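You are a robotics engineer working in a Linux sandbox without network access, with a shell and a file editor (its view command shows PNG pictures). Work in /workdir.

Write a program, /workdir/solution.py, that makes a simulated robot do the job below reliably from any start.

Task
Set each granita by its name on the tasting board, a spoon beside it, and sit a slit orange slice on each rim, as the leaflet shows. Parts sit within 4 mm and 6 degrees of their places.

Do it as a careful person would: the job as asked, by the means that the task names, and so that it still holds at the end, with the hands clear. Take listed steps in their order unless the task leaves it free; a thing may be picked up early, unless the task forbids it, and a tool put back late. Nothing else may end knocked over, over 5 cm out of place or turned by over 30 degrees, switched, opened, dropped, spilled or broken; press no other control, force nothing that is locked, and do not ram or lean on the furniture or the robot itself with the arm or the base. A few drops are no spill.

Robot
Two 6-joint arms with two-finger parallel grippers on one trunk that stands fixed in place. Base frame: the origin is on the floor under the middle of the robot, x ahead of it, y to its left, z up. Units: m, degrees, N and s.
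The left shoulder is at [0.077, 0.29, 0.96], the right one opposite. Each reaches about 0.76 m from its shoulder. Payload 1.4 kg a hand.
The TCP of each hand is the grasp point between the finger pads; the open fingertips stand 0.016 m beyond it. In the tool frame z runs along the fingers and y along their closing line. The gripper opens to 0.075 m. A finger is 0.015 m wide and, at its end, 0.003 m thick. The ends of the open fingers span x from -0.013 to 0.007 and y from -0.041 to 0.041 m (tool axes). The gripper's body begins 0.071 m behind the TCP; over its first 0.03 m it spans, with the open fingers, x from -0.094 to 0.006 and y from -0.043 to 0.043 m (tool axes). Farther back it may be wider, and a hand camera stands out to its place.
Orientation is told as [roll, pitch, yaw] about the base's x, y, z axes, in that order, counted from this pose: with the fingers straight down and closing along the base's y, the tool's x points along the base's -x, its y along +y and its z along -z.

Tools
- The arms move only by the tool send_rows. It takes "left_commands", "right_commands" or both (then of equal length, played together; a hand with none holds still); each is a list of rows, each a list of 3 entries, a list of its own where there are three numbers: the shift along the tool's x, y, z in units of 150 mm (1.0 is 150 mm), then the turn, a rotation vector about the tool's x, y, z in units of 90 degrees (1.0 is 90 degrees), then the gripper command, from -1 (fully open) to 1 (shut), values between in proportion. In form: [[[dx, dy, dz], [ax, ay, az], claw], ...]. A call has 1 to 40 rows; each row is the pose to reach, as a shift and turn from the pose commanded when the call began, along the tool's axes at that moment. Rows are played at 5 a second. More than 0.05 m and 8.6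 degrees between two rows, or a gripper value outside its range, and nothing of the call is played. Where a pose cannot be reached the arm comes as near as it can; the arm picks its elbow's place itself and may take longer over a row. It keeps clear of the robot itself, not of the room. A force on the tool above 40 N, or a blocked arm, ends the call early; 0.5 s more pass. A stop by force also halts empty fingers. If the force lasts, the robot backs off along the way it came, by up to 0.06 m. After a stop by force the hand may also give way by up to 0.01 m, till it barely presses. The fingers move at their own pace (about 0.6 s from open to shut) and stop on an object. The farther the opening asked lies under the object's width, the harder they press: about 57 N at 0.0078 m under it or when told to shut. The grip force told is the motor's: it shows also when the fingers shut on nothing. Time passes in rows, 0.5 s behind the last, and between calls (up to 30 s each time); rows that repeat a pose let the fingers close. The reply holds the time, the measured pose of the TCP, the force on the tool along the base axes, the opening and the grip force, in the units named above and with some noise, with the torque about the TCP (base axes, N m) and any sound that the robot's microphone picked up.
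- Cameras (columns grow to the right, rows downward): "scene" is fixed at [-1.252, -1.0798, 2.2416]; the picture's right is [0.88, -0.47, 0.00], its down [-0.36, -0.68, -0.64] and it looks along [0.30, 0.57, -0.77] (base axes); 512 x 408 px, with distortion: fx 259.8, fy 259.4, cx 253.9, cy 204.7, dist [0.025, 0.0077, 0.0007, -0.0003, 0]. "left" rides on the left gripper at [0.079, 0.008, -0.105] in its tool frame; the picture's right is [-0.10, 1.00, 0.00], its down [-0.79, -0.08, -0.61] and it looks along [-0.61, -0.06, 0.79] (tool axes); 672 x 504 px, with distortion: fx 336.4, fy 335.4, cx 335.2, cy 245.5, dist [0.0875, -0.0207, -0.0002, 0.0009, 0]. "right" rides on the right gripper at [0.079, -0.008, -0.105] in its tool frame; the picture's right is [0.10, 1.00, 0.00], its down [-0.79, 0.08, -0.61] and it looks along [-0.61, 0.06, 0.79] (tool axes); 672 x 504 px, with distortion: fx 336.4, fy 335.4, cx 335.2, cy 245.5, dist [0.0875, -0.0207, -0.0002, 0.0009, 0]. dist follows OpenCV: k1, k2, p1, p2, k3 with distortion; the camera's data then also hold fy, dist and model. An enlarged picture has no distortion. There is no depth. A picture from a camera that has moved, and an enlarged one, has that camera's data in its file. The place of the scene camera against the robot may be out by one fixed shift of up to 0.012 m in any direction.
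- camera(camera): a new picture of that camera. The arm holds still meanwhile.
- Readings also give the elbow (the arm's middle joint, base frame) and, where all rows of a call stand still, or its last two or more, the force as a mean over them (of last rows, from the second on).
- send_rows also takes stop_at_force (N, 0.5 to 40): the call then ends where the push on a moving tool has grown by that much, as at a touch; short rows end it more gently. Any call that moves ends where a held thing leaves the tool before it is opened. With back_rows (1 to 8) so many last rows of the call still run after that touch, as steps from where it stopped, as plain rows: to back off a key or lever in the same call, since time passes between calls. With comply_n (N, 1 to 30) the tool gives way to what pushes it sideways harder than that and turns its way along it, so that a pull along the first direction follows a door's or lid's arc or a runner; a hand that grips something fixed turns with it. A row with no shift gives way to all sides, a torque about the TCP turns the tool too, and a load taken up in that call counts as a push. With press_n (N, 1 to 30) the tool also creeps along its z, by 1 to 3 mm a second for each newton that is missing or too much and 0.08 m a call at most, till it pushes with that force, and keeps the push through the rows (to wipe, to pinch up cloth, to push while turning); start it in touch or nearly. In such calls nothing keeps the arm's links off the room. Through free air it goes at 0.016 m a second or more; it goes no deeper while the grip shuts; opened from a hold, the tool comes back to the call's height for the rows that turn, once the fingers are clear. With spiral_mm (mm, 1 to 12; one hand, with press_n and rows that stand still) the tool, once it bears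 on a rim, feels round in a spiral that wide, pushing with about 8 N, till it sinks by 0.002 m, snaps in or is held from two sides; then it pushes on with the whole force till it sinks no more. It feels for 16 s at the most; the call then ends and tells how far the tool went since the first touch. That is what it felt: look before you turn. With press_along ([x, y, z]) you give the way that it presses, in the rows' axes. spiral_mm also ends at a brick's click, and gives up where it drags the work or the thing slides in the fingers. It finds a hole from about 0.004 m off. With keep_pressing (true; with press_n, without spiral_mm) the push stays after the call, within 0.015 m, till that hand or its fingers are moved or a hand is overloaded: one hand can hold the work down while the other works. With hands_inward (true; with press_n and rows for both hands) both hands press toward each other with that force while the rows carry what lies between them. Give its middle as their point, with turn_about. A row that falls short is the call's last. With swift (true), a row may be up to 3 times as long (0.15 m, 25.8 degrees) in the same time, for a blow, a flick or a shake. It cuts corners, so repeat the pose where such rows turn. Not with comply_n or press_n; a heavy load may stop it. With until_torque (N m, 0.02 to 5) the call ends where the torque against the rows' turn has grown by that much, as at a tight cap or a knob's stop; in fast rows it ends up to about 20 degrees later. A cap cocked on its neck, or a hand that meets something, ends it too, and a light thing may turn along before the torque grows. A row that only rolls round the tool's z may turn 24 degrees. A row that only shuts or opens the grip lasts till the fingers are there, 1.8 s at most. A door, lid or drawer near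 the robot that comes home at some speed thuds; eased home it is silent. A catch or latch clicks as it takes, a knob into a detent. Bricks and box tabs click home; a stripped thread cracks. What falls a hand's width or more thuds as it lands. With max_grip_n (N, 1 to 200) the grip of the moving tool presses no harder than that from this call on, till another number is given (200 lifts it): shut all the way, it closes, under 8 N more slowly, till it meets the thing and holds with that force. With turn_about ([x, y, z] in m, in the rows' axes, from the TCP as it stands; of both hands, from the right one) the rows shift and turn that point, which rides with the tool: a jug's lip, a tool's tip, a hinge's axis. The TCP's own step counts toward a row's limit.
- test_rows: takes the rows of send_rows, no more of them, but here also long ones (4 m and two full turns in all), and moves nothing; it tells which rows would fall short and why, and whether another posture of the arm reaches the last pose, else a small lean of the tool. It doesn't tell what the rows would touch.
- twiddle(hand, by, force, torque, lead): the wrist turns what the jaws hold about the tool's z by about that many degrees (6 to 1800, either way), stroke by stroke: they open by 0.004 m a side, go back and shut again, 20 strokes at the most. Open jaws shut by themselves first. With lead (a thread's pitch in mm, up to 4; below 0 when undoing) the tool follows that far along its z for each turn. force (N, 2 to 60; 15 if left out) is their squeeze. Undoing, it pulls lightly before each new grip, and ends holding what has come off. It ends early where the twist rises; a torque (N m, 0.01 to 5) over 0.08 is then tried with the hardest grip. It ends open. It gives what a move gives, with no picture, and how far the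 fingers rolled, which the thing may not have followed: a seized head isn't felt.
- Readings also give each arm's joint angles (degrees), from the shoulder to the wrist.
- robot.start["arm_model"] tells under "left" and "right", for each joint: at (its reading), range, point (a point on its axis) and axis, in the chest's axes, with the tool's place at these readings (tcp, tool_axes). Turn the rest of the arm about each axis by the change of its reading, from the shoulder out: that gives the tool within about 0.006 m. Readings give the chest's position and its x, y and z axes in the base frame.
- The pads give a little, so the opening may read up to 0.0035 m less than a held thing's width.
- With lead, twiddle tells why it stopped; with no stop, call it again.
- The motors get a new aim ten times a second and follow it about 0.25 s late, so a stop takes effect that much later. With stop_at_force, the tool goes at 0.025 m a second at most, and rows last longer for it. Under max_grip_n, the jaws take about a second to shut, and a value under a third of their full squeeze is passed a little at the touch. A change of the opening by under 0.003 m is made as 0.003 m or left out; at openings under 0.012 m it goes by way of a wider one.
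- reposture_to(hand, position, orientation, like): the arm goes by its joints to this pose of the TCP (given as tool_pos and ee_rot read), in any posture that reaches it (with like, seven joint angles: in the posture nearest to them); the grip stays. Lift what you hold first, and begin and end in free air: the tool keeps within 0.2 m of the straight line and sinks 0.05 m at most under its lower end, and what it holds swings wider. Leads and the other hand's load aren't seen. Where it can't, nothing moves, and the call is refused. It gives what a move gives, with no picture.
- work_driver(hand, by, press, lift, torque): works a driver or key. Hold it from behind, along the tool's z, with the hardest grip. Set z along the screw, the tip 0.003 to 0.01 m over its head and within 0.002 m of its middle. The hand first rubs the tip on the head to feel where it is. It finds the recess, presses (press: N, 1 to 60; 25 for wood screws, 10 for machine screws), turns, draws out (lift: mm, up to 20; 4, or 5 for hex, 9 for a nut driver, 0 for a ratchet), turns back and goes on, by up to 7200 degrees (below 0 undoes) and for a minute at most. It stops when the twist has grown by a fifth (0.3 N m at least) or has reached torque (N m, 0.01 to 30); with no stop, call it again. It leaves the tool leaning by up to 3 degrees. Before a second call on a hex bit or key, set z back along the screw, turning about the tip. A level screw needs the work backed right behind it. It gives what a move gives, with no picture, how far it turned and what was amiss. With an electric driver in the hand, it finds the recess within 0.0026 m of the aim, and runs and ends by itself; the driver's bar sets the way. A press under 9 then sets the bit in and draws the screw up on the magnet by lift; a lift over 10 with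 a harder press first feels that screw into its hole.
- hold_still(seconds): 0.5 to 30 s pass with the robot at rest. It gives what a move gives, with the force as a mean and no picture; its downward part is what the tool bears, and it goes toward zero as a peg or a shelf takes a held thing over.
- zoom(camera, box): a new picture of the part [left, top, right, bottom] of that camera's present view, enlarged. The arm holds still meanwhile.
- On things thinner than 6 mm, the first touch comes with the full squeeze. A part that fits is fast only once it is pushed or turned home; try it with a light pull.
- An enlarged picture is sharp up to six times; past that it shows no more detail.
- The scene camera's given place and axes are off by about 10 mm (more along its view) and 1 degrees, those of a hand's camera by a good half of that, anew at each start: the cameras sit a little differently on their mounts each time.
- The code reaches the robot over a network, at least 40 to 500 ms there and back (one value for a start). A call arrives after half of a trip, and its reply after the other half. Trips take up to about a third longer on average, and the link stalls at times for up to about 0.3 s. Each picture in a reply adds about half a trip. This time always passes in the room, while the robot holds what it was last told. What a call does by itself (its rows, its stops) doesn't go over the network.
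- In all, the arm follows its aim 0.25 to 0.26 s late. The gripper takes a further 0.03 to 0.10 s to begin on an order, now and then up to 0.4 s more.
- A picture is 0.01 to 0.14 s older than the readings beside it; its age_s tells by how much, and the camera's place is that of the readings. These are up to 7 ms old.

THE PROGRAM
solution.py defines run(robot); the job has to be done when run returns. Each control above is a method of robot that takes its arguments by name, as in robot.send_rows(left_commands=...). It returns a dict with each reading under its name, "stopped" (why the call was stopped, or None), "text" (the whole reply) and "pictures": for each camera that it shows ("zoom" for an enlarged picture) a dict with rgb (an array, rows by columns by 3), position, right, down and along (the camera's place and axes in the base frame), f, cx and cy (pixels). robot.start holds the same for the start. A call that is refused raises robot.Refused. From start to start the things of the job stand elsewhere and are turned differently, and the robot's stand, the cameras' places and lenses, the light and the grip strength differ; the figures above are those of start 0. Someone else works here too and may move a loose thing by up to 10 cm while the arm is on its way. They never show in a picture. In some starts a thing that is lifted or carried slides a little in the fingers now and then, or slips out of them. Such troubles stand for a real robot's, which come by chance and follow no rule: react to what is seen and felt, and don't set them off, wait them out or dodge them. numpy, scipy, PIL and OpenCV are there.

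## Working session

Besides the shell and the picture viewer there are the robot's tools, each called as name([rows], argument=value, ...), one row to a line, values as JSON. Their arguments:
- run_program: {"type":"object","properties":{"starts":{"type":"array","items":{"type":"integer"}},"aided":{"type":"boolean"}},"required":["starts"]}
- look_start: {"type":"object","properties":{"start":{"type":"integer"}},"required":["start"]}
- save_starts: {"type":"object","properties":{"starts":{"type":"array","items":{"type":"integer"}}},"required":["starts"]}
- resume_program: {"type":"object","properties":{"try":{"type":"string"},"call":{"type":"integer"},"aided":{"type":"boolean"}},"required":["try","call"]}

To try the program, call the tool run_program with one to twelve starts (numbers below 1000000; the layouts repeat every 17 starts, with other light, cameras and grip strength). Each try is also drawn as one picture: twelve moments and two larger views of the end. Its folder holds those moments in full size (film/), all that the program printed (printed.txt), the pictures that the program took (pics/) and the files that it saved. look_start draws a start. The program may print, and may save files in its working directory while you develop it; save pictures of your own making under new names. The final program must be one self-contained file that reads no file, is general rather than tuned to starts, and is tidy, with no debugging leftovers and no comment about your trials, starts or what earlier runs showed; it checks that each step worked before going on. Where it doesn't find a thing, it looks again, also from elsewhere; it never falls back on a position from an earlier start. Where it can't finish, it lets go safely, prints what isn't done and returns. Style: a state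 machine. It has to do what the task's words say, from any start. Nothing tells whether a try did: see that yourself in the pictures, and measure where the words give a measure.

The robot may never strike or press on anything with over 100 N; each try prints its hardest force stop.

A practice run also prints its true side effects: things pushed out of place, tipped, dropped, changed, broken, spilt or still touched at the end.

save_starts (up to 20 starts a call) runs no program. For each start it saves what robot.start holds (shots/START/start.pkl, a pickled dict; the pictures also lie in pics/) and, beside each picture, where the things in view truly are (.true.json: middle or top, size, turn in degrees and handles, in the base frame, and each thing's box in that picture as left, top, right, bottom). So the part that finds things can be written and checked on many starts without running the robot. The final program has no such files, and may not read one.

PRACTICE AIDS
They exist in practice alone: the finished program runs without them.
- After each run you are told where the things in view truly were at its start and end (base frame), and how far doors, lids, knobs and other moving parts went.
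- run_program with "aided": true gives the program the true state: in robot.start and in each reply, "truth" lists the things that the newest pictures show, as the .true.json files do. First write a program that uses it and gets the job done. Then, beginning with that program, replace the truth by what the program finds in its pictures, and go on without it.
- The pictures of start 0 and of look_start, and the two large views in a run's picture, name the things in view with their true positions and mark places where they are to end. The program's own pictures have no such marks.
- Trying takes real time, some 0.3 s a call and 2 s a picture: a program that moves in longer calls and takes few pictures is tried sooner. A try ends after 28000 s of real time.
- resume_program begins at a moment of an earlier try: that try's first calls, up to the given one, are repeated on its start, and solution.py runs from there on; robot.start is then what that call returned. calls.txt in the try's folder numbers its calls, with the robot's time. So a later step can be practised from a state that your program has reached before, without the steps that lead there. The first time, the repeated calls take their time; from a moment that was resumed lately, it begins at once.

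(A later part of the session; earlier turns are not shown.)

```bash
cd /workdir && wc -l src/*.py && cat src/80_cell.py
```

```text
   151 src/10_kin.py
   215 src/20_arm.py
   210 src/30_view.py
   148 src/40_shapes.py
    91 src/50_calib.py
   242 src/60_locate.py
   171 src/70_space.py
   143 src/75_plan.py
   248 src/80_cell.py
   182 src/85_hands.py
   292 src/90_job.py
  2093 total


# ---------------------------------------------------------------- looking round the table

# How far a thing may seem to be from where it is known to be, by what the arms' calibration leaves (mm, degrees).
STRAY = collections.defaultdict(lambda: np.repeat([2.5, 0.3], 3), spoon=np.repeat([1.6, 0.25], 3),
                                board=np.repeat([3.5, 0.5], 3), slice=[0.1, 0.1, 1.6, 0.25, 0.25, 0.25])
# The share of its outline that is found if a thing is there, and the scores that make a find possible and sure.
MATCH = {"spoon": 0.5, "glass": 0.48, "slice": 0.42, "rail": 0.5, "rest": 0.5, "board": 0.55}
LIKELY = {"glass": (0.28, 0.4), "rail": (0.4, 0.53), "rest": (0.4, 0.5), "spoon": (0.33, 0.48), "slice": (0.3, 0.55)}
COUNT = {"glass": 4, "rail": 1, "rest": 1, "spoon": 4, "slice": 4}
# Where an arm looks for things, in mm from the board's middle: toward its own side, ahead and up.
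SCAN = ((100, -20, 0), (-150, -170, 0), (0, -190, 0), (200, -200, 0), (380, -170, 0), (460, -30, 0), (330, 30, 50), (380, 160, 0))


class Cell:
    """The two arms and what is known of the table."""

    def __init__(self, robot):
        self.arms = [Arm(robot, hand) for hand in SIDE]
        self.arms[0].partner, self.arms[1].partner = self.arms[::-1]
        self.lenses = {arm: robot.start["pictures"][arm.hand] for arm in self.arms}
        self.board, self.things, self.arm = None, [], None
        self.chance = np.random.default_rng(0)

    def every(self, kind):
        return [thing for thing in self.things if thing.kind == kind]

    def lacks(self, kind):
        return len(self.every(kind)) < COUNT[kind]

    def perch(self, pose):
        """The rail or glass on which a slice in some pose hangs, or None."""
        return next((thing for thing in self.every("glass") + self.every("rail")
                     if pose[2, 1] > 0.7 and distance(pose[:3, 3], [thing], 0) < 8), None)

    def obstacles(self, *but):
        fixed = [Thing("robot", np.eye(4)), self.board, Thing("backdrop", self.board.pose)]
        return fixed + [thing for thing in self.things if thing not in but]

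    def nearer_arm(self, point):
        return min(self.arms, key=lambda arm: np.linalg.norm(point - shoulder(arm.hand)) - 0.04 * (arm is self.arm))

    def go(self, arm, q, room=22, but=None, **carrying):
        arm.sweep(route(arm, q, self.obstacles(but) + limbs(arm.partner), room, **carrying), 12 if carrying else 36)
        arm.trim = np.eye(4)

    def park(self, arm):
        if np.abs(arm.joints() - parked(arm)).max() > 5:
            self.go(arm, parked(arm))
        if arm.shaken:
            arm.reposture(parked(arm))

    def travel(self, arm, *goal, **carrying):
        """Make an arm the working one and take it to a posture, once the other one is out of the way."""
        self.park(arm.partner)
        self.arm = arm
        self.go(arm, *goal, **carrying)

    def look(self, points=None, arm=None):
        """A view from where a hand is, enlarged on some points if they are given."""
        arm, box = arm or self.arm, None
        if points is not None:
            whole, rays = self.lenses[arm], carry(inv(arm.tool() @ arm.mount), points)
            size = np.array(whole["rgb"].shape[1::-1])
            uv = np.clip(lens(whole, rays), 0, size)
            half = size / 2 * max(1 / 6, whole["f"] * MM / rays[:, 2].mean() / 5.5, *(np.ptp(uv, axis=0) + 50) / size)
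            if half[0] < 0.36 * size[0]:
                centre = np.clip((uv.min(axis=0) + uv.max(axis=0)) / 2, half, size - half)
                box = np.r_[centre - half, centre + half].astype(int).tolist()
        view = View(arm, arm.picture(box)).mask_robot()
        return view.mask([carry(self.arm.tool(), piece) for piece in hand_pieces(self.arm.width) if arm is not self.arm])

    def look_at(self, thing, *more, arm=None):
        """An enlarged view of a thing, without what stands in front of it."""
        view = self.look(np.vstack([carry(one.pose, hull(one.kind)) for one in (thing, *more)]), arm)
        eye, middle = view.camera()[:3, 3], thing.middle()
        return view.mask([carry(other.pose, hull(other.kind)) for other in self.every("glass") + self.every("slice")
                          if np.linalg.norm(other.middle() - eye) < np.linalg.norm(middle - eye)
                          and distance(middle, [other], 0) > 15 and other not in more])

    def face(self, arm, point, *wishes, **limits):
        """Bring an arm's camera to bear on a point; False if it cannot."""
        q = viewpoint(arm, point, self.obstacles(), *wishes, **limits)
        if q is not None:
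            self.travel(arm, q)
        return q is not None

    def post_watch(self, point, axis, elevation):
        """Have the idle arm look at a point along a level axis, well clear of the working one; False if it cannot."""
        headings = bearing(axis) + np.array([0, 180]) + self.chance.uniform(-10, 10)
        q = viewpoint(self.arm.partner, point, self.obstacles() + limbs(self.arm), 0.36, elevation, headings,
                      room=50, squints=(0, 25, -25))
        if q is not None:
            self.go(self.arm.partner, q, 35)
        return q is not None

    def anchor(self, thing, view):
        """Trim a view and its arm's pose by where the view shows a thing, if it shows enough of it."""
        if thing is self.board:
            view.mask([carry(glass.pose, hull("glass")) for glass in self.every("glass")])
        pose, fit = locate(EDGES[thing.kind], thing.pose, [view], STRAY[thing.kind])
        if fit.match > MATCH[thing.kind] - 0.15 and fit.seen > 0.1:
            view.trim = view.arm.trim = thing.pose @ inv(pose) @ view.trim
        elif fit.seen > 0.22:
            raise Setback(f"the {thing.kind} is not where it was seen")

    def close_ups(self, arm, things, reach, sides):
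        """Enlarged views of some things from those sides (elevation, heading) that the arm gets to.

        The views are trimmed by the glass or board that the first thing is on.
        """
        middle, perch = things[0].middle(), things[0].kind == "slice" and self.perch(things[0].pose)
        on_glass = perch in self.every("glass")
        for side in sides:
            if self.face(arm, middle, reach, *side):
                if not on_glass and (np.abs(carry(inv(self.board.pose), middle)) < BOARD_CORNERS[2] * MM + UP).all():
                    self.anchor(self.board, self.look())
                view = self.look_at(*things)
                if on_glass:
                    self.anchor(perch, view)
                yield view

    def inspect(self, thing, arm=None):
        """Measure a thing's pose from close by and two sides; False if it is not there."""
        arm, views = arm or self.nearer_arm(thing.middle()), []
        ahead = bearing(thing.middle() - shoulder(arm.hand))
        angles = [(58, ahead + 22), (32, ahead - 22)] if thing.kind == "glass" else [(65, ahead + 30), (45, ahead - 30)]
        if thing.kind == "slice" and not lies_flat(thing):
            angles = [(high, ahead + wrap(2 * (bearing(thing.pose[:3, axis]) - ahead)) / 2) for high, axis in ((65, 0), (35, 2))]
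        angles.append((self.chance.uniform(40, 70), ahead + self.chance.uniform(-45, 45)))
        for view in self.close_ups(arm, [thing], 0.23, angles):
            views.append(view)
            if len(views) > 1:
                pose, fit = locate_at_rest(thing, views)
                if fit.match > MATCH[thing.kind] and fit.seen > 0.3:
                    if thing.kind == "slice" and self.perch(pose) in self.every("rail"):
                        pose[2, 3] += np.clip(TABLE + on_rail(0)[2, 3] - pose[2, 3], -0.004, 0.004)
                    thing.pose, thing.flavour = pose, thing.flavour and (flavour_at(pose, views) or thing.flavour)
                    return True
        return False

    def find_board(self, lift):
        """Sweep the room with each hand's camera, then look at the board from many postures to calibrate."""
        views = {arm: [] for arm in self.arms}
        for arm in self.arms:
            arm.reposture(parked(arm))
        for self.arm in self.arms:
            for swing in (20, -10, -35):
                self.arm.sweep(np.linspace(self.arm.joints(), [SIDE[self.arm.hand] * swing, 15, 66 - lift, 78, 0, 0], 8), 36)
                views[self.arm].append(self.look().mask_robot(14))
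            self.arm.sweep(np.linspace(self.arm.joints(), parked(self.arm), 8), 36)
        sweeps = sum(views.values(), [])
        rough = spot_board(sweeps)
        if rough is None:
            raise Setback("the tasting board was not found")
        self.board = Thing("board", rough)
        for arm in self.arms:
            s, ahead = SIDE[arm.hand], bearing(rough[:3, 1])
            for x, y, reach, elevation, heading, roll in (
                    (30, 0, 0.42, 50, -20, 15), (140, 0, 0.3, 50, 0, 0), (140, -30, 0.32, 28, 5, 0),
                    (20, -20, 0.3, 35, -25, 0), (-60, -30, 0.32, 35, -20, 0), (60, -30, 0.3, 40, 15, -25),
                    (80, -90, 0.3, 70, None, -80), (80, -90, 0.3, 70, None, 80)):
                if self.face(arm, carry(rough, [-s * x * MM, y * MM, 0]), reach, elevation,
                             None if heading is None else ahead + s * heading, s * roll, floor=SKYLINE + 0.015):
                    views[arm].append(self.look())
            fit_mount(arm, views[arm])
        close = [view for pair in itertools.zip_longest(*views.values()) for view in pair if view and view not in sweeps]
        self.board.pose, matched = calibrate(self.arms, close, rough)
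        if any(sum(view.arm is arm for view in matched) < 5 for arm in self.arms):
            raise Setback("the arms could not be calibrated on the board")
        for arm in self.arms:
            arm.jaws(0.016)
        return matched

    def scan(self, jitter):
        """Views of the table round the board, shifted by up to jitter mm."""
        views = []
        for arm in sorted(self.arms, key=lambda arm: arm is not self.arm):
            for x, y, z in SCAN:
                dx, dy, de = self.chance.uniform(-jitter, jitter, 3)
                spot = carry(self.board.pose, np.array([dx - SIDE[arm.hand] * x, y + dy, z]) * MM)
                if self.face(arm, spot, 0.32, 68 + de / 5, floor=SKYLINE + 0.015):
                    views.append(self.look())
        return views

    def look_round(self, spot):
        """Views of one spot from three sides."""
        arm = self.nearer_arm(spot)
        ahead = bearing(spot - shoulder(arm.hand)) + self.chance.uniform(-10, 10)
        return [self.look() for turn, elevation in ((35, 58), (0, 75), (-35, 58))
                if self.face(arm, spot, 0.27, elevation, ahead + turn, floor=SKYLINE + 0.015)]

    def board_has_moved(self, views):
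        """Check the board's pose in some views, and follow it if it has been moved."""
        def fitted(guess, spread):
            return locate(board_edges, guess, witnesses(views, guess[:3, 3]), spread)

        match = fitted(self.board.pose, STRAY["board"])[1].match
        rough = spot_board(views) if match < MATCH["board"] else None
        if rough is not None:
            pose, fit = fitted(rough, [5, 5, 0.01, 0.01, 0.01, 1])
            if fit.match > match and np.abs(gap(self.board.pose, pose) / STRAY["board"]).max() > 2:
                self.board.pose = pose
                return True
        return False

    def admit(self, finds):
        """Add finds to the things known while any of their kind is lacking; doubtful ones get a closer look."""
        doubts = 0
        for score, thing in finds:
            possible, sure = LIKELY[thing.kind]
            known = self.every(thing.kind)
            if not self.lacks(thing.kind) or score < possible or doubts > 3:
                break
            if any(same(thing, other) for other in known) or thing.kind == "glass" and not thing.flavour:
                continue
            doubts += score < sure
            self.things.append(thing)
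            if score < sure and (not self.inspect(thing) or any(same(thing, other) for other in known)):
                self.things.remove(thing)

    def identify(self, views):
        """Find whatever of the job's things is not known, in some views and in more of the spoon rest."""
        centre = carry(self.board.pose, [0, -0.2, 0])
        for kind, radius in (("glass", 0.75), ("rail", 0.45), ("rest", 0.45), ("spoon", 0.6)):
            for rest in self.every("rest") * (kind == "spoon" and self.lacks(kind)):
                views = views + self.look_round(rest.middle())
                self.admit(spoons_on(rest, views))
            if self.lacks(kind):
                self.admit(discover(kind, views, self.obstacles(), centre, radius))
        for support in self.every("rail") + self.every("glass"):
            if self.lacks("slice"):
                self.admit(slices_on(support, views))
        if self.lacks("slice"):
            self.admit(discover_slices(views, self.obstacles()))


def parked(arm):
    return np.array([SIDE[arm.hand] * 30, -20, 100, 75, 0, 0])


def lies_flat(thing):
    return abs(thing.pose[2, 2]) > 0.7


def same(thing, other):
    return np.linalg.norm(thing.middle() - other.middle()) < 0.012 or bool(thing.flavour) and thing.flavour == other.flavour
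```

```bash
cd /workdir && cat src/90_job.py
```

```text
# ---------------------------------------------------------------- the job

STEPS = ("spoon", "glass", "slice")    # in the leaflet's order
TOLERANCE = np.array([4.0, 6.0])       # mm, degrees
SWINGS = (0, *range(15, 71, 5))        # where on a rim a slice may be hung at first
PATIENCE = 24                          # setbacks before giving up
# Shares of the tolerance that are kept in hand at first. A slice needs most of its angle to follow the wall's slope.
MARGIN = {"spoon": (0.23, 0.23), "glass": (0.23, 0.23), "slice": (0.33, 0.1)}


def aligned(kind, pose, like):
    """Of the poses in which a thing looks the same, the one that is nearest to another."""
    turned = pose @ (rz(np.arange(0, 360, 0.25)) if kind == "glass" else GRIPS[kind].turns)
    return turned[np.linalg.norm(gap(like, turned)[:, 3:], axis=1).argmin()]


def misfit(pose, place):
    """The shares of the tolerance that a pose uses up, in position and in angle."""
    return np.linalg.norm(gap(place.pose, aligned(place.kind, pose, place.pose)).reshape(2, 3), axis=1) / TOLERANCE


class Job(Hands):
    """A state machine: each state does one step, checks it and returns the next state."""

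    def __init__(self, robot):
        super().__init__(robot)
        self.refused = robot.Refused
        self.places, self.names, self.done = [], {}, {}
        self.confirmed = set()                            # (glass, step) once a glass was seen to stand still in a step
        self.overshoot = collections.defaultdict(float)   # by how much spoons have slid on in each slot
        self.thing = self.place = self.origin = self.end = self.hint = None
        self.setbacks = 0   # in all
        self.stumbles = 0   # setbacks since the last grasp
        self.attempts = 0   # grasps since something was last ticked off
        self.searches = 0   # fruitless looks round since then
        self.nudges = 0     # pushes and turns since the last grasp

    def run(self):
        state = self.survey
        while state:
            try:
                state = state()
            except (Setback, self.refused) as setback:
                print("Setback:", setback)
                self.setbacks, self.stumbles = self.setbacks + 1, self.stumbles + 1
                if state == self.finish:
                    state = self.report
                else:
                    state = self.recover if self.setbacks < (PATIENCE if self.places else 4) else self.finish

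    # ------------------------------------------------------------ states

    def survey(self):
        """Find the board, calibrate on it and read which granita goes where."""
        views = self.find_board(8 * self.setbacks)
        flavours = read_names(self.board.pose, views)
        if flavours is None:
            raise Setback("the names on the board could not be read")
        for k, flavour in enumerate(flavours):
            recess = Place("glass", self.board, recess_pose(k), flavour)
            for place in (Place("spoon", self.board, slot_pose(k)), recess, Place("slice", recess, ON_RIM, swings=SWINGS)):
                self.places.append(place)
                self.names[place] = f"the {flavour} {place.kind}"
        return self.take_stock

    def take_stock(self):
        """Look over the table afresh for everything that is not yet in its place."""
        former = [thing for thing in self.things if thing not in self.done.values()]
        views = self.look_round(self.hint) if self.hint is not None else []
        views += self.scan(60 * bool(self.things or self.searches))
        if self.board_has_moved(views):
            self.done.clear()
        self.things, self.hint = list(self.done.values()), None
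        self.identify(views)
        for thing in former:
            self.admit([(LIKELY[thing.kind][0], thing)])
        if self.lacks("glass"):
            self.identify(self.scan(60))
        return self.choose

    def choose(self):
        """Pick the next move of the leaflet's earliest unfinished step."""
        wanting = [place for place in self.places if place not in self.done]
        if not wanting:
            return self.review
        if self.attempts > 12 or self.searches > 4:
            return self.finish
        kind = min((place.kind for place in wanting), key=STEPS.index)
        places = [place for place in wanting if place.kind == kind]
        loose = [thing for thing in self.every(kind) if thing not in self.done.values()]
        for self.thing, self.place in itertools.product(loose, places):
            if self.sits(self.thing.pose) or self.on_rim():
                return self.check
        choice = loose and next_move(self.arms, loose, places, self.berths(kind, loose), self.obstacles(), self.whim)
        if choice:
            self.thing, self.place, arm = choice
            self.confirm_neighbours(arm)
            self.measure(self.thing, arm)
            return self.pick
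        for self.thing, self.place in itertools.product(loose, places):
            if kind == "slice" and self.place.blockers([self.thing]):
                return self.turn
        self.searches += 1
        return self.take_stock

    def pick(self):
        """Take hold of the chosen thing with a grip that also suits its place."""
        thing, grips, others = self.thing, GRIPS[self.thing.kind], self.obstacles(self.thing)
        costs = grip_costs(self.arm, grips, thing.pose @ grips.turns, others)
        costs += (self.place.costs(self.arm, others) + self.whim(thing))[:, None]
        self.attempts, self.stumbles, self.nudges = self.attempts + 1, 0, 0
        if not np.isfinite(costs.min()):
            return self.choose
        grip, turn = np.unravel_index(costs.argmin(), costs.shape)
        thing.pose = thing.pose @ grips.turns[turn]
        self.origin = spot_of(thing)
        self.grasp(self.arm, thing, grips.poses[grip], grips.force)
        return self.lift

    def lift(self):
        """Raise the thing clear of what it is on, and measure how it sits in the fingers."""
        arm, thing, grips = self.arm, self.thing, GRIPS[self.thing.kind]
        arm.weight, arm.load_at = grips.weight, move(thing.middle(self.hold))
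        start = arm.tool() @ self.hold
        if not self.stumbles or distance(carry(start, hull(thing.kind)), self.obstacles(thing)).min() < 8:
            for share in (0.3, 0.6, 1) if thing.kind == "slice" else (1,):
                self.steer(shift(0, 0, share * grips.lift) @ start, (1.5, 1.5, 2.5) if share < 1 else (3, 3, 3), tries=3)
        if thing.kind != "slice" or not arm.holds():
            self.look_in_hand()
        return self.transfer

    def transfer(self):
        """Carry the thing to just above its place."""
        arm, thing, grips = self.arm, self.thing, GRIPS[self.thing.kind]
        ends, costs = self.place.ends()
        q = arm.solve(self.leaned(np.array([ends, shift(0, 0, grips.lift) @ ends])) @ inv(self.hold)).reshape(2, -1, 6)
        room = clearance(arm, q[0], grips.opening, self.obstacles(thing))
        costs = np.add.outer(costs, 2 * np.abs(LEANS)).ravel() + unsteadiness(arm, q).max(axis=0) + 3 * np.exp(-room / 2)
        if costs.min() > 50:
            raise Setback(f"a {thing.kind} cannot be set down the way it is held")
        self.end = ends[costs.argmin() // len(LEANS)]
        self.travel(arm, q[1, costs.argmin()], 18, thing, load=carry(self.hold, hull(thing.kind)), level=thing.kind == "glass")
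        return self.put

    def put(self):
        """Sight the thing against its place, lower it home and let go."""
        lower = {"spoon": self.lay, "glass": self.seat, "slice": self.hang}[self.thing.kind]
        lower(self.end @ shift(-self.overshoot[self.place], 0, 0), self.place.support)
        self.thing.pose = self.end
        self.let_go()
        return self.check

    def push(self):
        """Slide a slice along the rim to its place, which also squares it up."""
        glass, swing = self.place.support, self.swing()
        stages = glass.pose @ rz(np.linspace(swing + RUN_UP, 0, 4))
        costs = np.array([grip_costs(arm, PUSHES, stages, self.obstacles(self.done[glass], self.thing)).max(axis=1)
                          + 2 * (arm is not self.arm) for arm in self.arms])
        costs += self.chance.uniform(0, self.nudges / 2, costs.shape)
        if swing < -2.5 or costs.min() > 20:
            return self.turn
        further = shift(0, 0.3 * swing * MM * (self.nudges > 0 and swing < 10), 0)    # the last push fell short
        self.nudges += 1
        arm, push = np.unravel_index(costs.argmin(), costs.shape)
        self.slide(self.arms[arm], self.done[glass], further @ PUSHES.poses[push], swing)
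        self.thing.pose = self.place.pose
        return self.check

    def turn(self):
        """Turn a glass in its recess, to bring its slice round to where it can be pushed or taken."""
        glass, grips = self.done[self.place.support], GRIPS["glass"]
        others, angle = self.obstacles(glass, self.thing), np.clip(wrap(14 + 2 * self.nudges - self.swing()), -70, 70)
        costs = np.max([[grip_costs(arm, grips, glass.pose @ grips.turns @ rz(part),
                                    others + [Thing("garnish", swung(self.thing.pose, glass.pose, part))])
                         + 2 * (arm is not self.arm) + self.whim(glass)[:, None] for arm in self.arms]
                        for part in np.linspace(0, angle, 4)], axis=0)
        self.nudges, self.attempts = self.nudges + 1, self.attempts + 1
        if not np.isfinite(costs.min()):
            return self.choose
        arm, grip, turn = np.unravel_index(costs.argmin(), costs.shape)
        self.grasp(self.arms[arm], glass, grips.turns[turn] @ grips.poses[grip], 10)
        self.orbit(self.arm.tool(), glass.pose, 0, angle)
        self.thing.pose = swung(self.thing.pose, glass.pose, angle)
        self.let_go()
        return self.check

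    def check(self):
        """Measure the thing, and tick it off if it sits at its own place."""
        self.measure(self.thing)
        if self.sits(self.thing.pose):
            self.done[self.place], self.thing.pose = self.thing, self.place.pose
            self.attempts = self.searches = self.nudges = 0
            return self.choose
        if self.thing.kind == "spoon" and self.place in self.places:
            beyond = carry(inv(self.place.pose), self.thing.middle())[0]
            self.overshoot[self.place] = np.clip(self.overshoot[self.place] + 0.6 * beyond, -0.003, 0.003)
        return self.push if self.on_rim() else self.choose

    def review(self):
        """Look at everything once more, in case later work has disturbed it."""
        for k in range(0, len(self.places), 3):
            spoon, glass, slice_ = setting = [self.done[place] for place in self.places[k:k + 3]]
            sides = [(55, bearing(spoon.pose[:3, 0]) + turn) for turn in (20, -15)]
            views = list(self.close_ups(self.nearer_arm(glass.middle()), [glass, spoon, slice_], 0.27, sides))
            for place, thing in zip(self.places[k:], setting):
                for view in views * (thing is slice_):
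                    self.anchor(glass, view)
                pose, fit = locate_at_rest(thing, views)
                if fit.match < MATCH[thing.kind] or misfit(pose, place).max() > 0.9:
                    if not self.inspect(thing) or misfit(thing.pose, place).max() > 0.95:
                        del self.done[place]
        self.setbacks += 1
        return self.choose if len(self.done) < len(self.places) and self.setbacks < PATIENCE else self.finish

    def recover(self):
        """After a setback: go on with what is still held, or put it back; else clear the hand and look again."""
        if not self.places:
            return self.survey
        for arm in filter(Arm.astray, self.arms):
            arm.reposture(arm.joints())
        if self.held and self.held is self.thing and self.arm.holds() and self.stumbles < 4:
            self.place = self.place if self.stumbles < 3 else self.origin
            return self.lift
        if self.held:
            self.hint = self.held.middle(self.arm.tool() @ self.hold) * [1, 1, 0] + BOARD_TOP * UP
        self.clear_hand()
        return self.choose if self.hint is None and self.stumbles < 2 and self.things else self.take_stock

    def finish(self):
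        if self.places:
            self.clear_hand()
            self.travel(self.arm, parked(self.arm))
        return self.report

    def report(self):
        missing = [self.names[place] for place in self.places if place not in self.done] if self.places else ["everything"]
        print("Not done: " + ", ".join(missing) if missing else "The tasting board is set.")

    # ------------------------------------------------------------ helpers of the states

    def measure(self, thing, arm=None):
        if not self.inspect(thing, arm):
            self.hint = thing.middle()
            raise Setback(f"a {thing.kind} is not where it was expected")

    def confirm_neighbours(self, arm):
        """Make sure that the loose glasses near the coming move still stand where they were seen."""
        way = np.linspace(self.thing.middle(), self.place.middle(), 8)
        for glass in self.every("glass"):
            if (glass is not self.thing and glass not in self.done.values() and (glass, self.thing.kind) not in self.confirmed
                    and np.linalg.norm(way - glass.middle(), axis=1).min() < 0.25):
                self.measure(glass, arm if np.linalg.norm(glass.middle() - shoulder(arm.hand)) < 0.75 else None)
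                self.confirmed.add((glass, self.thing.kind))

    def sits(self, pose):
        """Whether the thing in question is at its own place in this pose; the more tries, the less margin is kept."""
        margin = 0.05 + np.multiply(MARGIN[self.thing.kind], max(0, 1 - (self.attempts + self.nudges) / 7))
        return (self.place in self.places and self.place.flavour == self.thing.flavour
                and (misfit(pose, self.place) + margin).max() < 1)

    def swing(self):
        """How many degrees round the glass the slice in question is short of its place."""
        return bearing(-carry(inv(self.place.support.pose), self.thing.middle()))

    def on_rim(self):
        """Whether the thing in question is a slice on its glass's rim, and pushing it home is still worth trying."""
        perch = swung(self.place.pose, self.place.support.pose, self.swing())
        return (self.place.support.kind == "glass" and self.nudges < 7 and not lies_flat(self.thing)
                and np.linalg.norm(gap(perch, self.thing.pose)[:3]) < 6)

    def berths(self, kind, loose):
        """Spots where a thing can be set down to be gripped anew, besides the free places of its kind."""
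        rests = self.every("rest")
        if kind == "spoon":
            across = [shift(0, 0, 0.001) @ across_rest(x) for x in range(-60, 61, 30)]
            along = [shift(0, -0.0065, 0.006) @ rz(yaw) for yaw in (-20, 20, 160, 200)]
            flat = [spot_of(thing) for thing in loose if thing.pose[2, 3] < TABLE + 0.004]
            return ([Place(kind, rest, local) for rest in rests for local in across + along]
                    + [Place(kind, spot.support, spot.local @ rz(yaw)) for spot in flat for yaw in range(60, 360, 60)])
        if kind == "glass":
            return [Place(kind, rest, shift(x * MM, -0.0065, 0.005)) for rest in rests for x in (-45, 45)]
        return [Place(kind, rail, on_rail(along)) for rail in self.every("rail") for along in (-55, 0, 55)]

    def whim(self, thing):
        """Random costs for the grips, so that a thing that keeps failing is not taken the same way again."""
        return self.chance.uniform(0, 0.7 * max(0, self.attempts - 2), len(GRIPS[thing.kind].costs))


def run(robot):
    Job(robot).run()
```

```bash
cd /workdir && cat src/70_space.py src/75_plan.py
```

```text
# ---------------------------------------------------------------- free space

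# A solid is (low corner, high corner) in mm: a box if these are x, y, z, a ring or disc if they are radius, z.
SOLIDS = {
    "spoon": [((-59, -5, 0), (-25, 5, 6)), ((-25, -3, 3), (22, 3, 8.5)), ((22, -12.3, 0), (59, 12.3, 8))],
    "glass": [((35.4, 70), (37.8, 86)), ((-9, 37), (36.3, 69)), ((-9, 69), (25, 78)), ((-9, 78), (20, 90)),
              ((-9, 78), (18.5, 96)), ((-9, 78), (16, 102)), ((-9, 78), (11, 107)), ((-9, 0), (8, 40)), ((-9, 0), (28, 4))],
    "slice": [((-9, -1.5), (16, 1.5))],
    "garnish": [((-9, -7), (20, 7))],
    "rail": [((-75, -22, 0), (75, 22, 4)), ((-70, -1, 0), (70, 1, 34))],
    "rest": [((-85, -52, 0), (85, 52, 5)), ((-80, 28, 0), (80, 51, 14)), ((-80, -51, 0), (80, -41, 14))],
    "board": [((-245, -75, -18), (245, 75, -4)), ((-245, 63, -4), (245, 75, 0)), ((-245, -75, -4), (245, -63, 0))]
    + [((-243.5 + k * PITCH, -75, -4), (min(245, -156.5 + k * PITCH), 75, 0)) for k in range(5)],
    "backdrop": [((-260, 110 + z / 5, z), (260, 300, z + 70)) for z in range(-20, 200, 70)] + [((-900, 300, 0), (900, 900, 900))],
    "robot": [((-120, -435, 0), (172, 435, 867)), ((-120, -80, 0), (60, 80, 1700)),
              ((0, 245, 0), (115, 355, 1000)), ((0, -355, 0), (115, -245, 1000))],
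    "hand": [((-30, -15, -15), (7, 15, 15)), ((-75, -35, -62), (7, 35, -15)), ((-100, -56, -104), (12, 56, -60)),
             ((-94, -50, -216), (6, 50, -104)), ((0, -26, -148), (102, 26, -96))],
    "forearm": [((-295, -50, -110), (50, 50, 50))],
    "upper arm": [((-55, -50, -290), (55, 50, 50))],
}
SKYLINE = TABLE + 0.125   # nothing that stands on the table is taller


@functools.cache
def hull(kind):
    """Points on a kind of thing that span its solids."""
    return np.vstack([np.array(list(itertools.product(*zip(low, high)))) * MM if len(low) == 3 else
                      np.vstack([circle(high[0], z, 14)[:, 0] for z in (low[1], high[1])]) for low, high in SOLIDS[kind]])


def distance(points, things, floor=TABLE):
    """Distance in mm from each point to the table or the nearest of the things."""
    flat = points.reshape(-1, 3)
    least = (flat[:, 2] - floor) / MM
    for thing in things:
        size = np.linalg.norm(hull(thing.kind), axis=1).max()
        near = np.flatnonzero(np.sum((flat - thing.pose[:3, 3]) ** 2, axis=1) < (size + 0.075) ** 2)
        local = carry(inv(thing.pose), flat[near]) / MM
        if len(SOLIDS[thing.kind][0][0]) == 2:
            local = np.c_[np.hypot(local[:, 0], local[:, 1]), local[:, 2]]
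        for low, high in SOLIDS[thing.kind] * bool(len(near)):
            out = np.maximum(low - local, local - high)
            least[near] = np.minimum(least[near], np.linalg.norm(np.maximum(out, 0), axis=1) + np.minimum(out.max(axis=1), 0))
    return least.reshape(points.shape[:-1])


def hand_balls(width):
    """Balls (x, y, z, radius in mm) that cover the hand, with more room the farther from the fingertips."""
    balls = []
    for z in (12.5, 8, 2, -5, -13, -23, -35, -48, -63):
        r = np.interp(-z, [-14, 0, 13, 32, 63], [1.4, 2.5, 3.7, 7.5, 13])
        for x in np.linspace(FINGER_FACE - r, FINGER_FACE - END_WIDTH + 0.9 * (z - FINGER_END) + r, 4 + (z < 0)):
            balls += [(x, side * (width / MM / 2 + r), z, r + max(0, -z - 13) * 0.08) for side in (1, -1)]
    balls += [(x, y, -82, 22) for x in (-10, -44, -78) for y in (-34, 0, 34)]
    balls += [(-44, 0, -120, 40), (-44, 0, -166, 50), (76, 0, -122, 26), (42, 0, -130, 14), (12, 0, -130, 14)]
    return np.array(balls)


def clearance(arm, q, width, things, load=None):
    """Least room in mm that hand, arm and load (points in tool axes) have in each posture."""
    balls = hand_balls(width)
    if load is not None:
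        balls = np.vstack([balls, np.c_[load / MM, np.zeros(len(load))]])
    elbow, end = (link[:, None, :3, 3] for link in links(arm.hand, q)[:2])
    forearm = elbow + (end - elbow) * np.linspace(0, 1, 4)[:, None]
    points = np.concatenate([carry(arm.tool(q), balls[:, :3] * MM), forearm], axis=1)
    return (distance(points, things) - np.r_[balls[:, 3], 55, 45, 45, 50]).min(axis=1)


def limbs(arm):
    """An arm as things that are in the other's way."""
    elbow, end, _, tool = links(arm.hand, arm.joints())
    return [Thing("upper arm", elbow), Thing("forearm", end), Thing("hand", tool)]


def line_of_sight(arm, q, point, things, beyond):
    """Least room in mm round the camera's line to a point, from so far off that point."""
    eyes = (arm.tool(q) @ arm.mount)[:, :3, 3]
    return distance(np.linspace(point + beyond * unit(eyes - point), eyes, 22), things, 0).min(axis=0)


def strain(arm, q):
    """How awkward postures are: near the joints' ends, nearly stretched or with the wrist twisted."""
    spare = arm.spare(q)
    cost = np.sum(np.maximum(0, 1 - spare / [15, 15, 25, 14, 18, 14]) ** 2 * [3, 3, 8, 3, 3, 3], axis=-1)
    cost += np.sum((q[..., 4:] / 150) ** 2, axis=-1)
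    return np.where(spare.min(axis=-1) > 1.5, cost + 3 * np.maximum(0, 4 - spare.min(axis=-1)), np.inf)


def unsteadiness(arm, q):
    """Strain for fine work, which suffers well before the elbow is straight."""
    return strain(arm, q) + np.maximum(0, 60 - q[..., 2]) ** 2 / 160


def stations(arm, q, level):
    """Postures that are raised from a given one or drawn back toward the shoulder."""
    T = arm.tool(q)
    back = rz(bearing(shoulder(arm.hand) - T[:3, 3]))
    offsets = [(pull + rise / 4, aside, rise) for rise in (0, 15, 35, 80, 130)
               for pull, aside in ((-4, 0), (60, 0), (120, 0), (180, 0), (90, 60), (90, -60))]
    others = arm.solve(move(carry(back, np.array(offsets[1:]) * MM)) @ T)
    others = np.vstack([others] + [q - [0, lift, -0.5 * lift, 0.3 * lift, 0, 0] for lift in (12, 25) if not level])
    return others[strain(arm, others) < 12]


def route(arm, goal, things, room, load=None, level=False):
    """Postures that lead to a goal posture with so much room if it can be had; level keeps a load upright.

    A load is carried low, round things rather than over them. An empty hand keeps over the skyline where it can.
    """
    def leg(a, b):
        steps = int(np.linalg.norm((a - b) * levers) / 12) + 2
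        return arm.line(arm.tool(a), arm.tool(b)) if level else np.linspace(a, b, steps)[1:]

    def margins(q):
        return np.c_[arm.spare(q).min(axis=1), arm.tool(q)[:, 2, 3] / MM, clearance(arm, q, arm.width, things, load)]

    def tolls(q):
        """What postures cost for their want of margin, which near the way's ends need only grow."""
        away = np.linalg.norm((arm.tool(q)[:, None] - arm.tool(ends))[..., :3, 3:], axis=2) / MM
        enough, have = (at_ends + away * [0, 0.5, 0.15]).min(axis=1) - 1.5, margins(q)
        spare, height, free = np.where(have < enough, have, np.inf).T
        return np.select([(spare < 2) | (free < room / 3), free < room / 2, free < room, (height < SKYLINE / MM) & (load is None)],
                         [np.inf, 20000, 5000, 1500])

    levers, ends = [10, 9, 6, 4, 3, 2], np.array([arm.joints(), goal])
    at_ends, direct = margins(ends), leg(*ends)
    nodes = np.vstack([ends] + [stations(arm, q, level) for q in (*ends, direct[len(direct) // 2])])
    rise = np.clip(margins(nodes)[:, 1] - at_ends[:, 1].min(), 0, 80) * (load is not None)
    lengths = np.linalg.norm((nodes[:, None] - nodes) * levers, axis=2) * (1 + np.add.outer(rise, rise) / 50) + 40
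    costs, checked = lengths + np.maximum.outer(*[tolls(nodes)] * 2), {}
    while True:
        remaining, onward = csgraph.dijkstra(costs.T, indices=1, return_predecessors=True)
        if np.isinf(remaining[0]):
            raise Setback(f"the {arm.hand} arm has no free way")
        way, hop = [], (0, onward[0])
        while hop in checked:
            way, hop = way + [checked[hop]], (hop[1], onward[hop[1]])
        if hop[0] == 1:
            return np.vstack(way)
        knots = checked[hop] = leg(*nodes[list(hop)])
        smooth = np.abs(np.diff([nodes[hop[0]], *knots], axis=0)).max() < 25
        costs[hop] = lengths[hop] + tolls(knots).max() if smooth else np.inf


def viewpoint(arm, at, things, reach=0.26, elevation=60, heading=None, roll=None, floor=TABLE, room=24, squints=(0,)):
    """The posture for seeing a point clear of the fingers that is nearest to the wishes given, or None.

    Several headings may be given, if they serve equally well. Squints put the point to the picture's side.
    """
    headings, elevations, rolls, scales, squints = combinations(
        range(-165, 166, 15), range(15, 91, 7), range(-110, 111, 22), (0.85, 1, 1.2, 1.5, 1.9), squints)
    tools = (move(at) @ rz(headings) @ ry(elevations - 90) @ rz(rolls) @ shift(0, 0, reach * scales)
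             @ rx(squints) @ ry(17) @ DOWN @ move(-arm.mount[:3, 3]))
    q = arm.solve(tools)
    cost = np.abs(elevations - elevation) / 10 + 6 * np.abs(np.log(scales)) + np.abs(q - arm.joints()).max(axis=1) / 120
    cost += (np.abs(q[:, 4]) + np.abs(squints)) / 100 + (np.abs(rolls) / 100 if roll is None else np.abs(rolls - roll) / 15)
    cost += 2 * strain(arm, q) + (0 if heading is None else np.abs(wrap(headings[:, None] - heading)).min(axis=1) / 15)
    order = np.argsort(cost)[:min(600, np.isfinite(cost).sum())]
    for k in range(0, len(order), 50):
        batch = q[order[k:k + 50]]
        balls = hand_balls(arm.width) * MM
        lowest = (carry(arm.tool(batch), balls[:, :3])[..., 2] - balls[:, 3]).min(axis=1)
        free = (lowest > floor) & (clearance(arm, batch, arm.width, things) > room)
        free &= line_of_sight(arm, batch, at, things, 0.065) > 10
        if free.any():
            return batch[free][0]
    return None


# ---------------------------------------------------------------- choosing grips and the order of work

# Poses are those of the tool in a thing's frame, turns are the thing's symmetries, opening is the fingers' gap
# beside it, lift is how far it is raised and approach from how far the fingers come; force and weight are in N.
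Grips = collections.namedtuple("Grips", "poses costs turns opening lift approach force weight")
RUN_UP = 12    # a push begins so many degrees of the rim behind the slice
TRAIL = 1.3    # degrees by which the hand's heading lags as it goes round a rim


def fingertip(tilt):
    """The tool tilted toward +x, with the lower corner of its fingertips at the origin."""
    return ry(-tilt) @ DOWN @ shift((np.interp(tilt, [-10, 10], [END_WIDTH, 0]) - FINGER_FACE) * MM, 0, -FINGER_END * MM)


def spoon_grips():
    """Across the handle's arch, from either end."""
    along, heading, tilt, lean, depth = combinations((-32, -20, -8), (0, 180), range(-30, 61, 6), (-10, 0, 10), (5.5, 4))
    poses = shift(along * MM, 0, 0.006) @ rz(heading) @ rx(lean) @ shift(0, 0, -depth * MM) @ fingertip(tilt)
    costs = ((along + 5) / 16) ** 2 + np.abs(lean) / 5 + np.maximum(0, tilt - 40) / 15 + np.maximum(0, 20 - tilt) / 40
    return Grips(poses, costs + 1.5 * (5.5 - depth), np.eye(4)[None], 0.016, 0.02, 0.02, 25, 0.1)


def glass_grips():
    """A pinch on the wall at either side, between the rim and the granita."""
    side, tilt = combinations((1, -1), range(10, 71, 5))
    ahead, depth = np.interp(tilt, [15, 35, 50, 60, 70], [-6, -2.5, 1.5, 5, 9]), np.interp(tilt, [45, 60, 70], [14, 12, 10])
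    poses = (shift(0, side * (RIM_RADIUS - 1) * MM, RIM_HEIGHT * MM) @ rx(-4 * side)
             @ shift(ahead * MM, 0, -depth * MM) @ fingertip(tilt))
    costs = np.interp(tilt, [10, 35, 55, 60, 65, 70], [1.2, 0, 1, 1.8, 4, 9])
    return Grips(poses, costs, rz(np.arange(0, 360, 8)), 0.014, 0.029, 0.03, 30, 1.8)


def slice_grips():
    """By the faces above the slit, since a grip across the peel would crush it."""
    tilt = np.arange(-20.0, 69, 4)
    poses = rx(-90) @ shift(-0.002, 0, 0.006) @ fingertip(tilt)
    return Grips(poses, np.abs(tilt - 25) / 30, ry(np.array([0, 180])), 0.012, 0.035, 0.03, 6, 0.0)


def rim_pushes():
    """Open fingers astride a glass's wall, with their ends square against a slice that is at its place."""
    tilt = np.arange(35.0, 76, 5)
    depth, slant = np.interp(tilt, [45, 50, 75], [10, 9.5, 4.4]), np.radians(tilt)
    front = np.minimum(depth / np.tan(slant), END_WIDTH * np.cos(slant))
    poses = shift((1.5 - RIM_RADIUS) * MM, -(front + 4.5) * MM, (RIM_HEIGHT - depth) * MM) @ rz(90 - TRAIL) @ fingertip(tilt)
    return Grips(poses, np.abs(tilt - 45) / 15, np.eye(4)[None], 0.015, 0.0, 0.03, 0, 0.0)


PUSHES = rim_pushes()
GRIPS = {"spoon": spoon_grips(), "glass": glass_grips(), "slice": slice_grips()}


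def backed_off(tools, by):
    """Tool poses moved as nearly upward as the fingers can go without crossing what is between them."""
    closing = tools[..., :3, 1]
    return move(by * unit(UP - closing * closing[..., 2:])) @ tools


def grip_costs(arm, grips, poses, things):
    """What each grip (rows) costs with a thing in each of some poses (columns)."""
    tools = poses[None] @ grips.poses[:, None]
    q = arm.solve(np.array([tools, backed_off(tools, grips.approach), shift(0, 0, grips.lift) @ tools]))
    costs = unsteadiness(arm, q).max(axis=0)
    room = np.where(np.isfinite(costs), 99.0, -9.0)
    for level in q:
        left = room > -2
        room[left] = np.minimum(room[left], clearance(arm, level[left], grips.opening, things))
    left = room > -2
    costs = np.where(left, costs + 3 * np.exp(-room / 2), np.inf)
    costs[left] += 2.5 * (line_of_sight(arm, q[1][left], tools[left][:, :3, 3], things, 0.025) < 1)
    return costs + grips.costs[:, None] / 2


class Place(Thing):
    """Where a thing can rest on a support.

    Swings are angles round the support at which it may be set down instead, if the support is then turned.
    """

    def __init__(self, kind, support, local, flavour=None, swings=(0,)):
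        self.kind, self.support, self.local, self.flavour, self.swings = kind, support, local, flavour, np.array(swings)

    @property
    def pose(self):
        return self.support.pose @ self.local

    def ends(self):
        """The poses in which a thing may be set down, and what each costs."""
        turns = GRIPS[self.kind].turns
        poses = (self.support.pose @ rz(self.swings) @ self.local)[:, None] @ turns
        return poses.reshape(-1, 4, 4), np.repeat(4 * (self.swings != 0) + self.swings / 10, len(turns))

    def blockers(self, things):
        points = carry(self.support.pose @ rz(self.swings) @ self.local, np.vstack([hull(self.kind), hull(self.kind) / 2]))
        return [thing for thing in things if thing.kind == self.kind and distance(points, [thing], 0).min() < 4]

    def costs(self, arm, things):
        poses, extra = self.ends()
        return (grip_costs(arm, GRIPS[self.kind], poses, things) + extra).min(axis=1)


def spot_of(thing):
    return Place(thing.kind, Thing("table", np.eye(4)), thing.pose)


REGRIP = 7.0    # what it costs to set a thing down on the way
LATER = 120.0   # what it costs to leave a thing for which there is no way as yet


def next_move(arms, loose, places, berths, things, whim):
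    """The thing to move, the place to take it to and the arm to do it, or None.

    The place is another's or a berth if the thing cannot get to its own in one grip. The choice looks ahead,
    so that the rest can be placed too. Whim gives a random cost to each grip of a thing that has given trouble.
    """
    def table(place, but):
        return np.array([place.costs(arm, [thing for thing in things if thing not in but]) for arm in arms])

    stops = places + berths
    blockers = [stop.blockers(things) for stop in stops]
    ends = np.array([table(stop, but) for stop, but in zip(stops, blockers)])
    hops = np.array([(end + ends).min(axis=(1, 2)) + REGRIP for end in ends])

    def ways(thing, grips, filled):
        """What it costs to bring a thing to each place (last axis), by its first stop and the arm that takes it there."""
        free = np.array([but in ([], [thing]) and not stop.blockers(filled) for stop, but in zip(stops, blockers)])
        onward = csgraph.shortest_path(np.where(free[:, None], hops, np.inf))[:, None, :len(places)]
        return (grips + ends).min(axis=2)[..., None] + onward + [0 if place.flavour == thing.flavour else np.inf for place in places]

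    later = {thing: table(spot_of(thing), loose) for thing in loose}
    options = []
    for thing in loose:
        now = ways(thing, table(spot_of(thing), [thing]) + whim(thing), [])
        now[[but not in ([], [thing]) for but in blockers]] = np.inf
        for k, place in enumerate(places):
            rest = [np.delete(ways(other, later[other], [place]).min(axis=(0, 1)), k) for other in loose if other is not thing]
            rest = np.minimum(np.reshape(rest, (len(loose) - 1, len(places) - 1)), LATER)
            stop, arm = np.unravel_index(now[..., k].argmin(), now.shape[:2])
            options.append((now[stop, arm, k] + rest[optimize.linear_sum_assignment(rest)].sum(), thing, stops[stop], arms[arm]))
    best = min(options, key=lambda option: option[0])
    return best[1:] if np.isfinite(best[0]) else None
```

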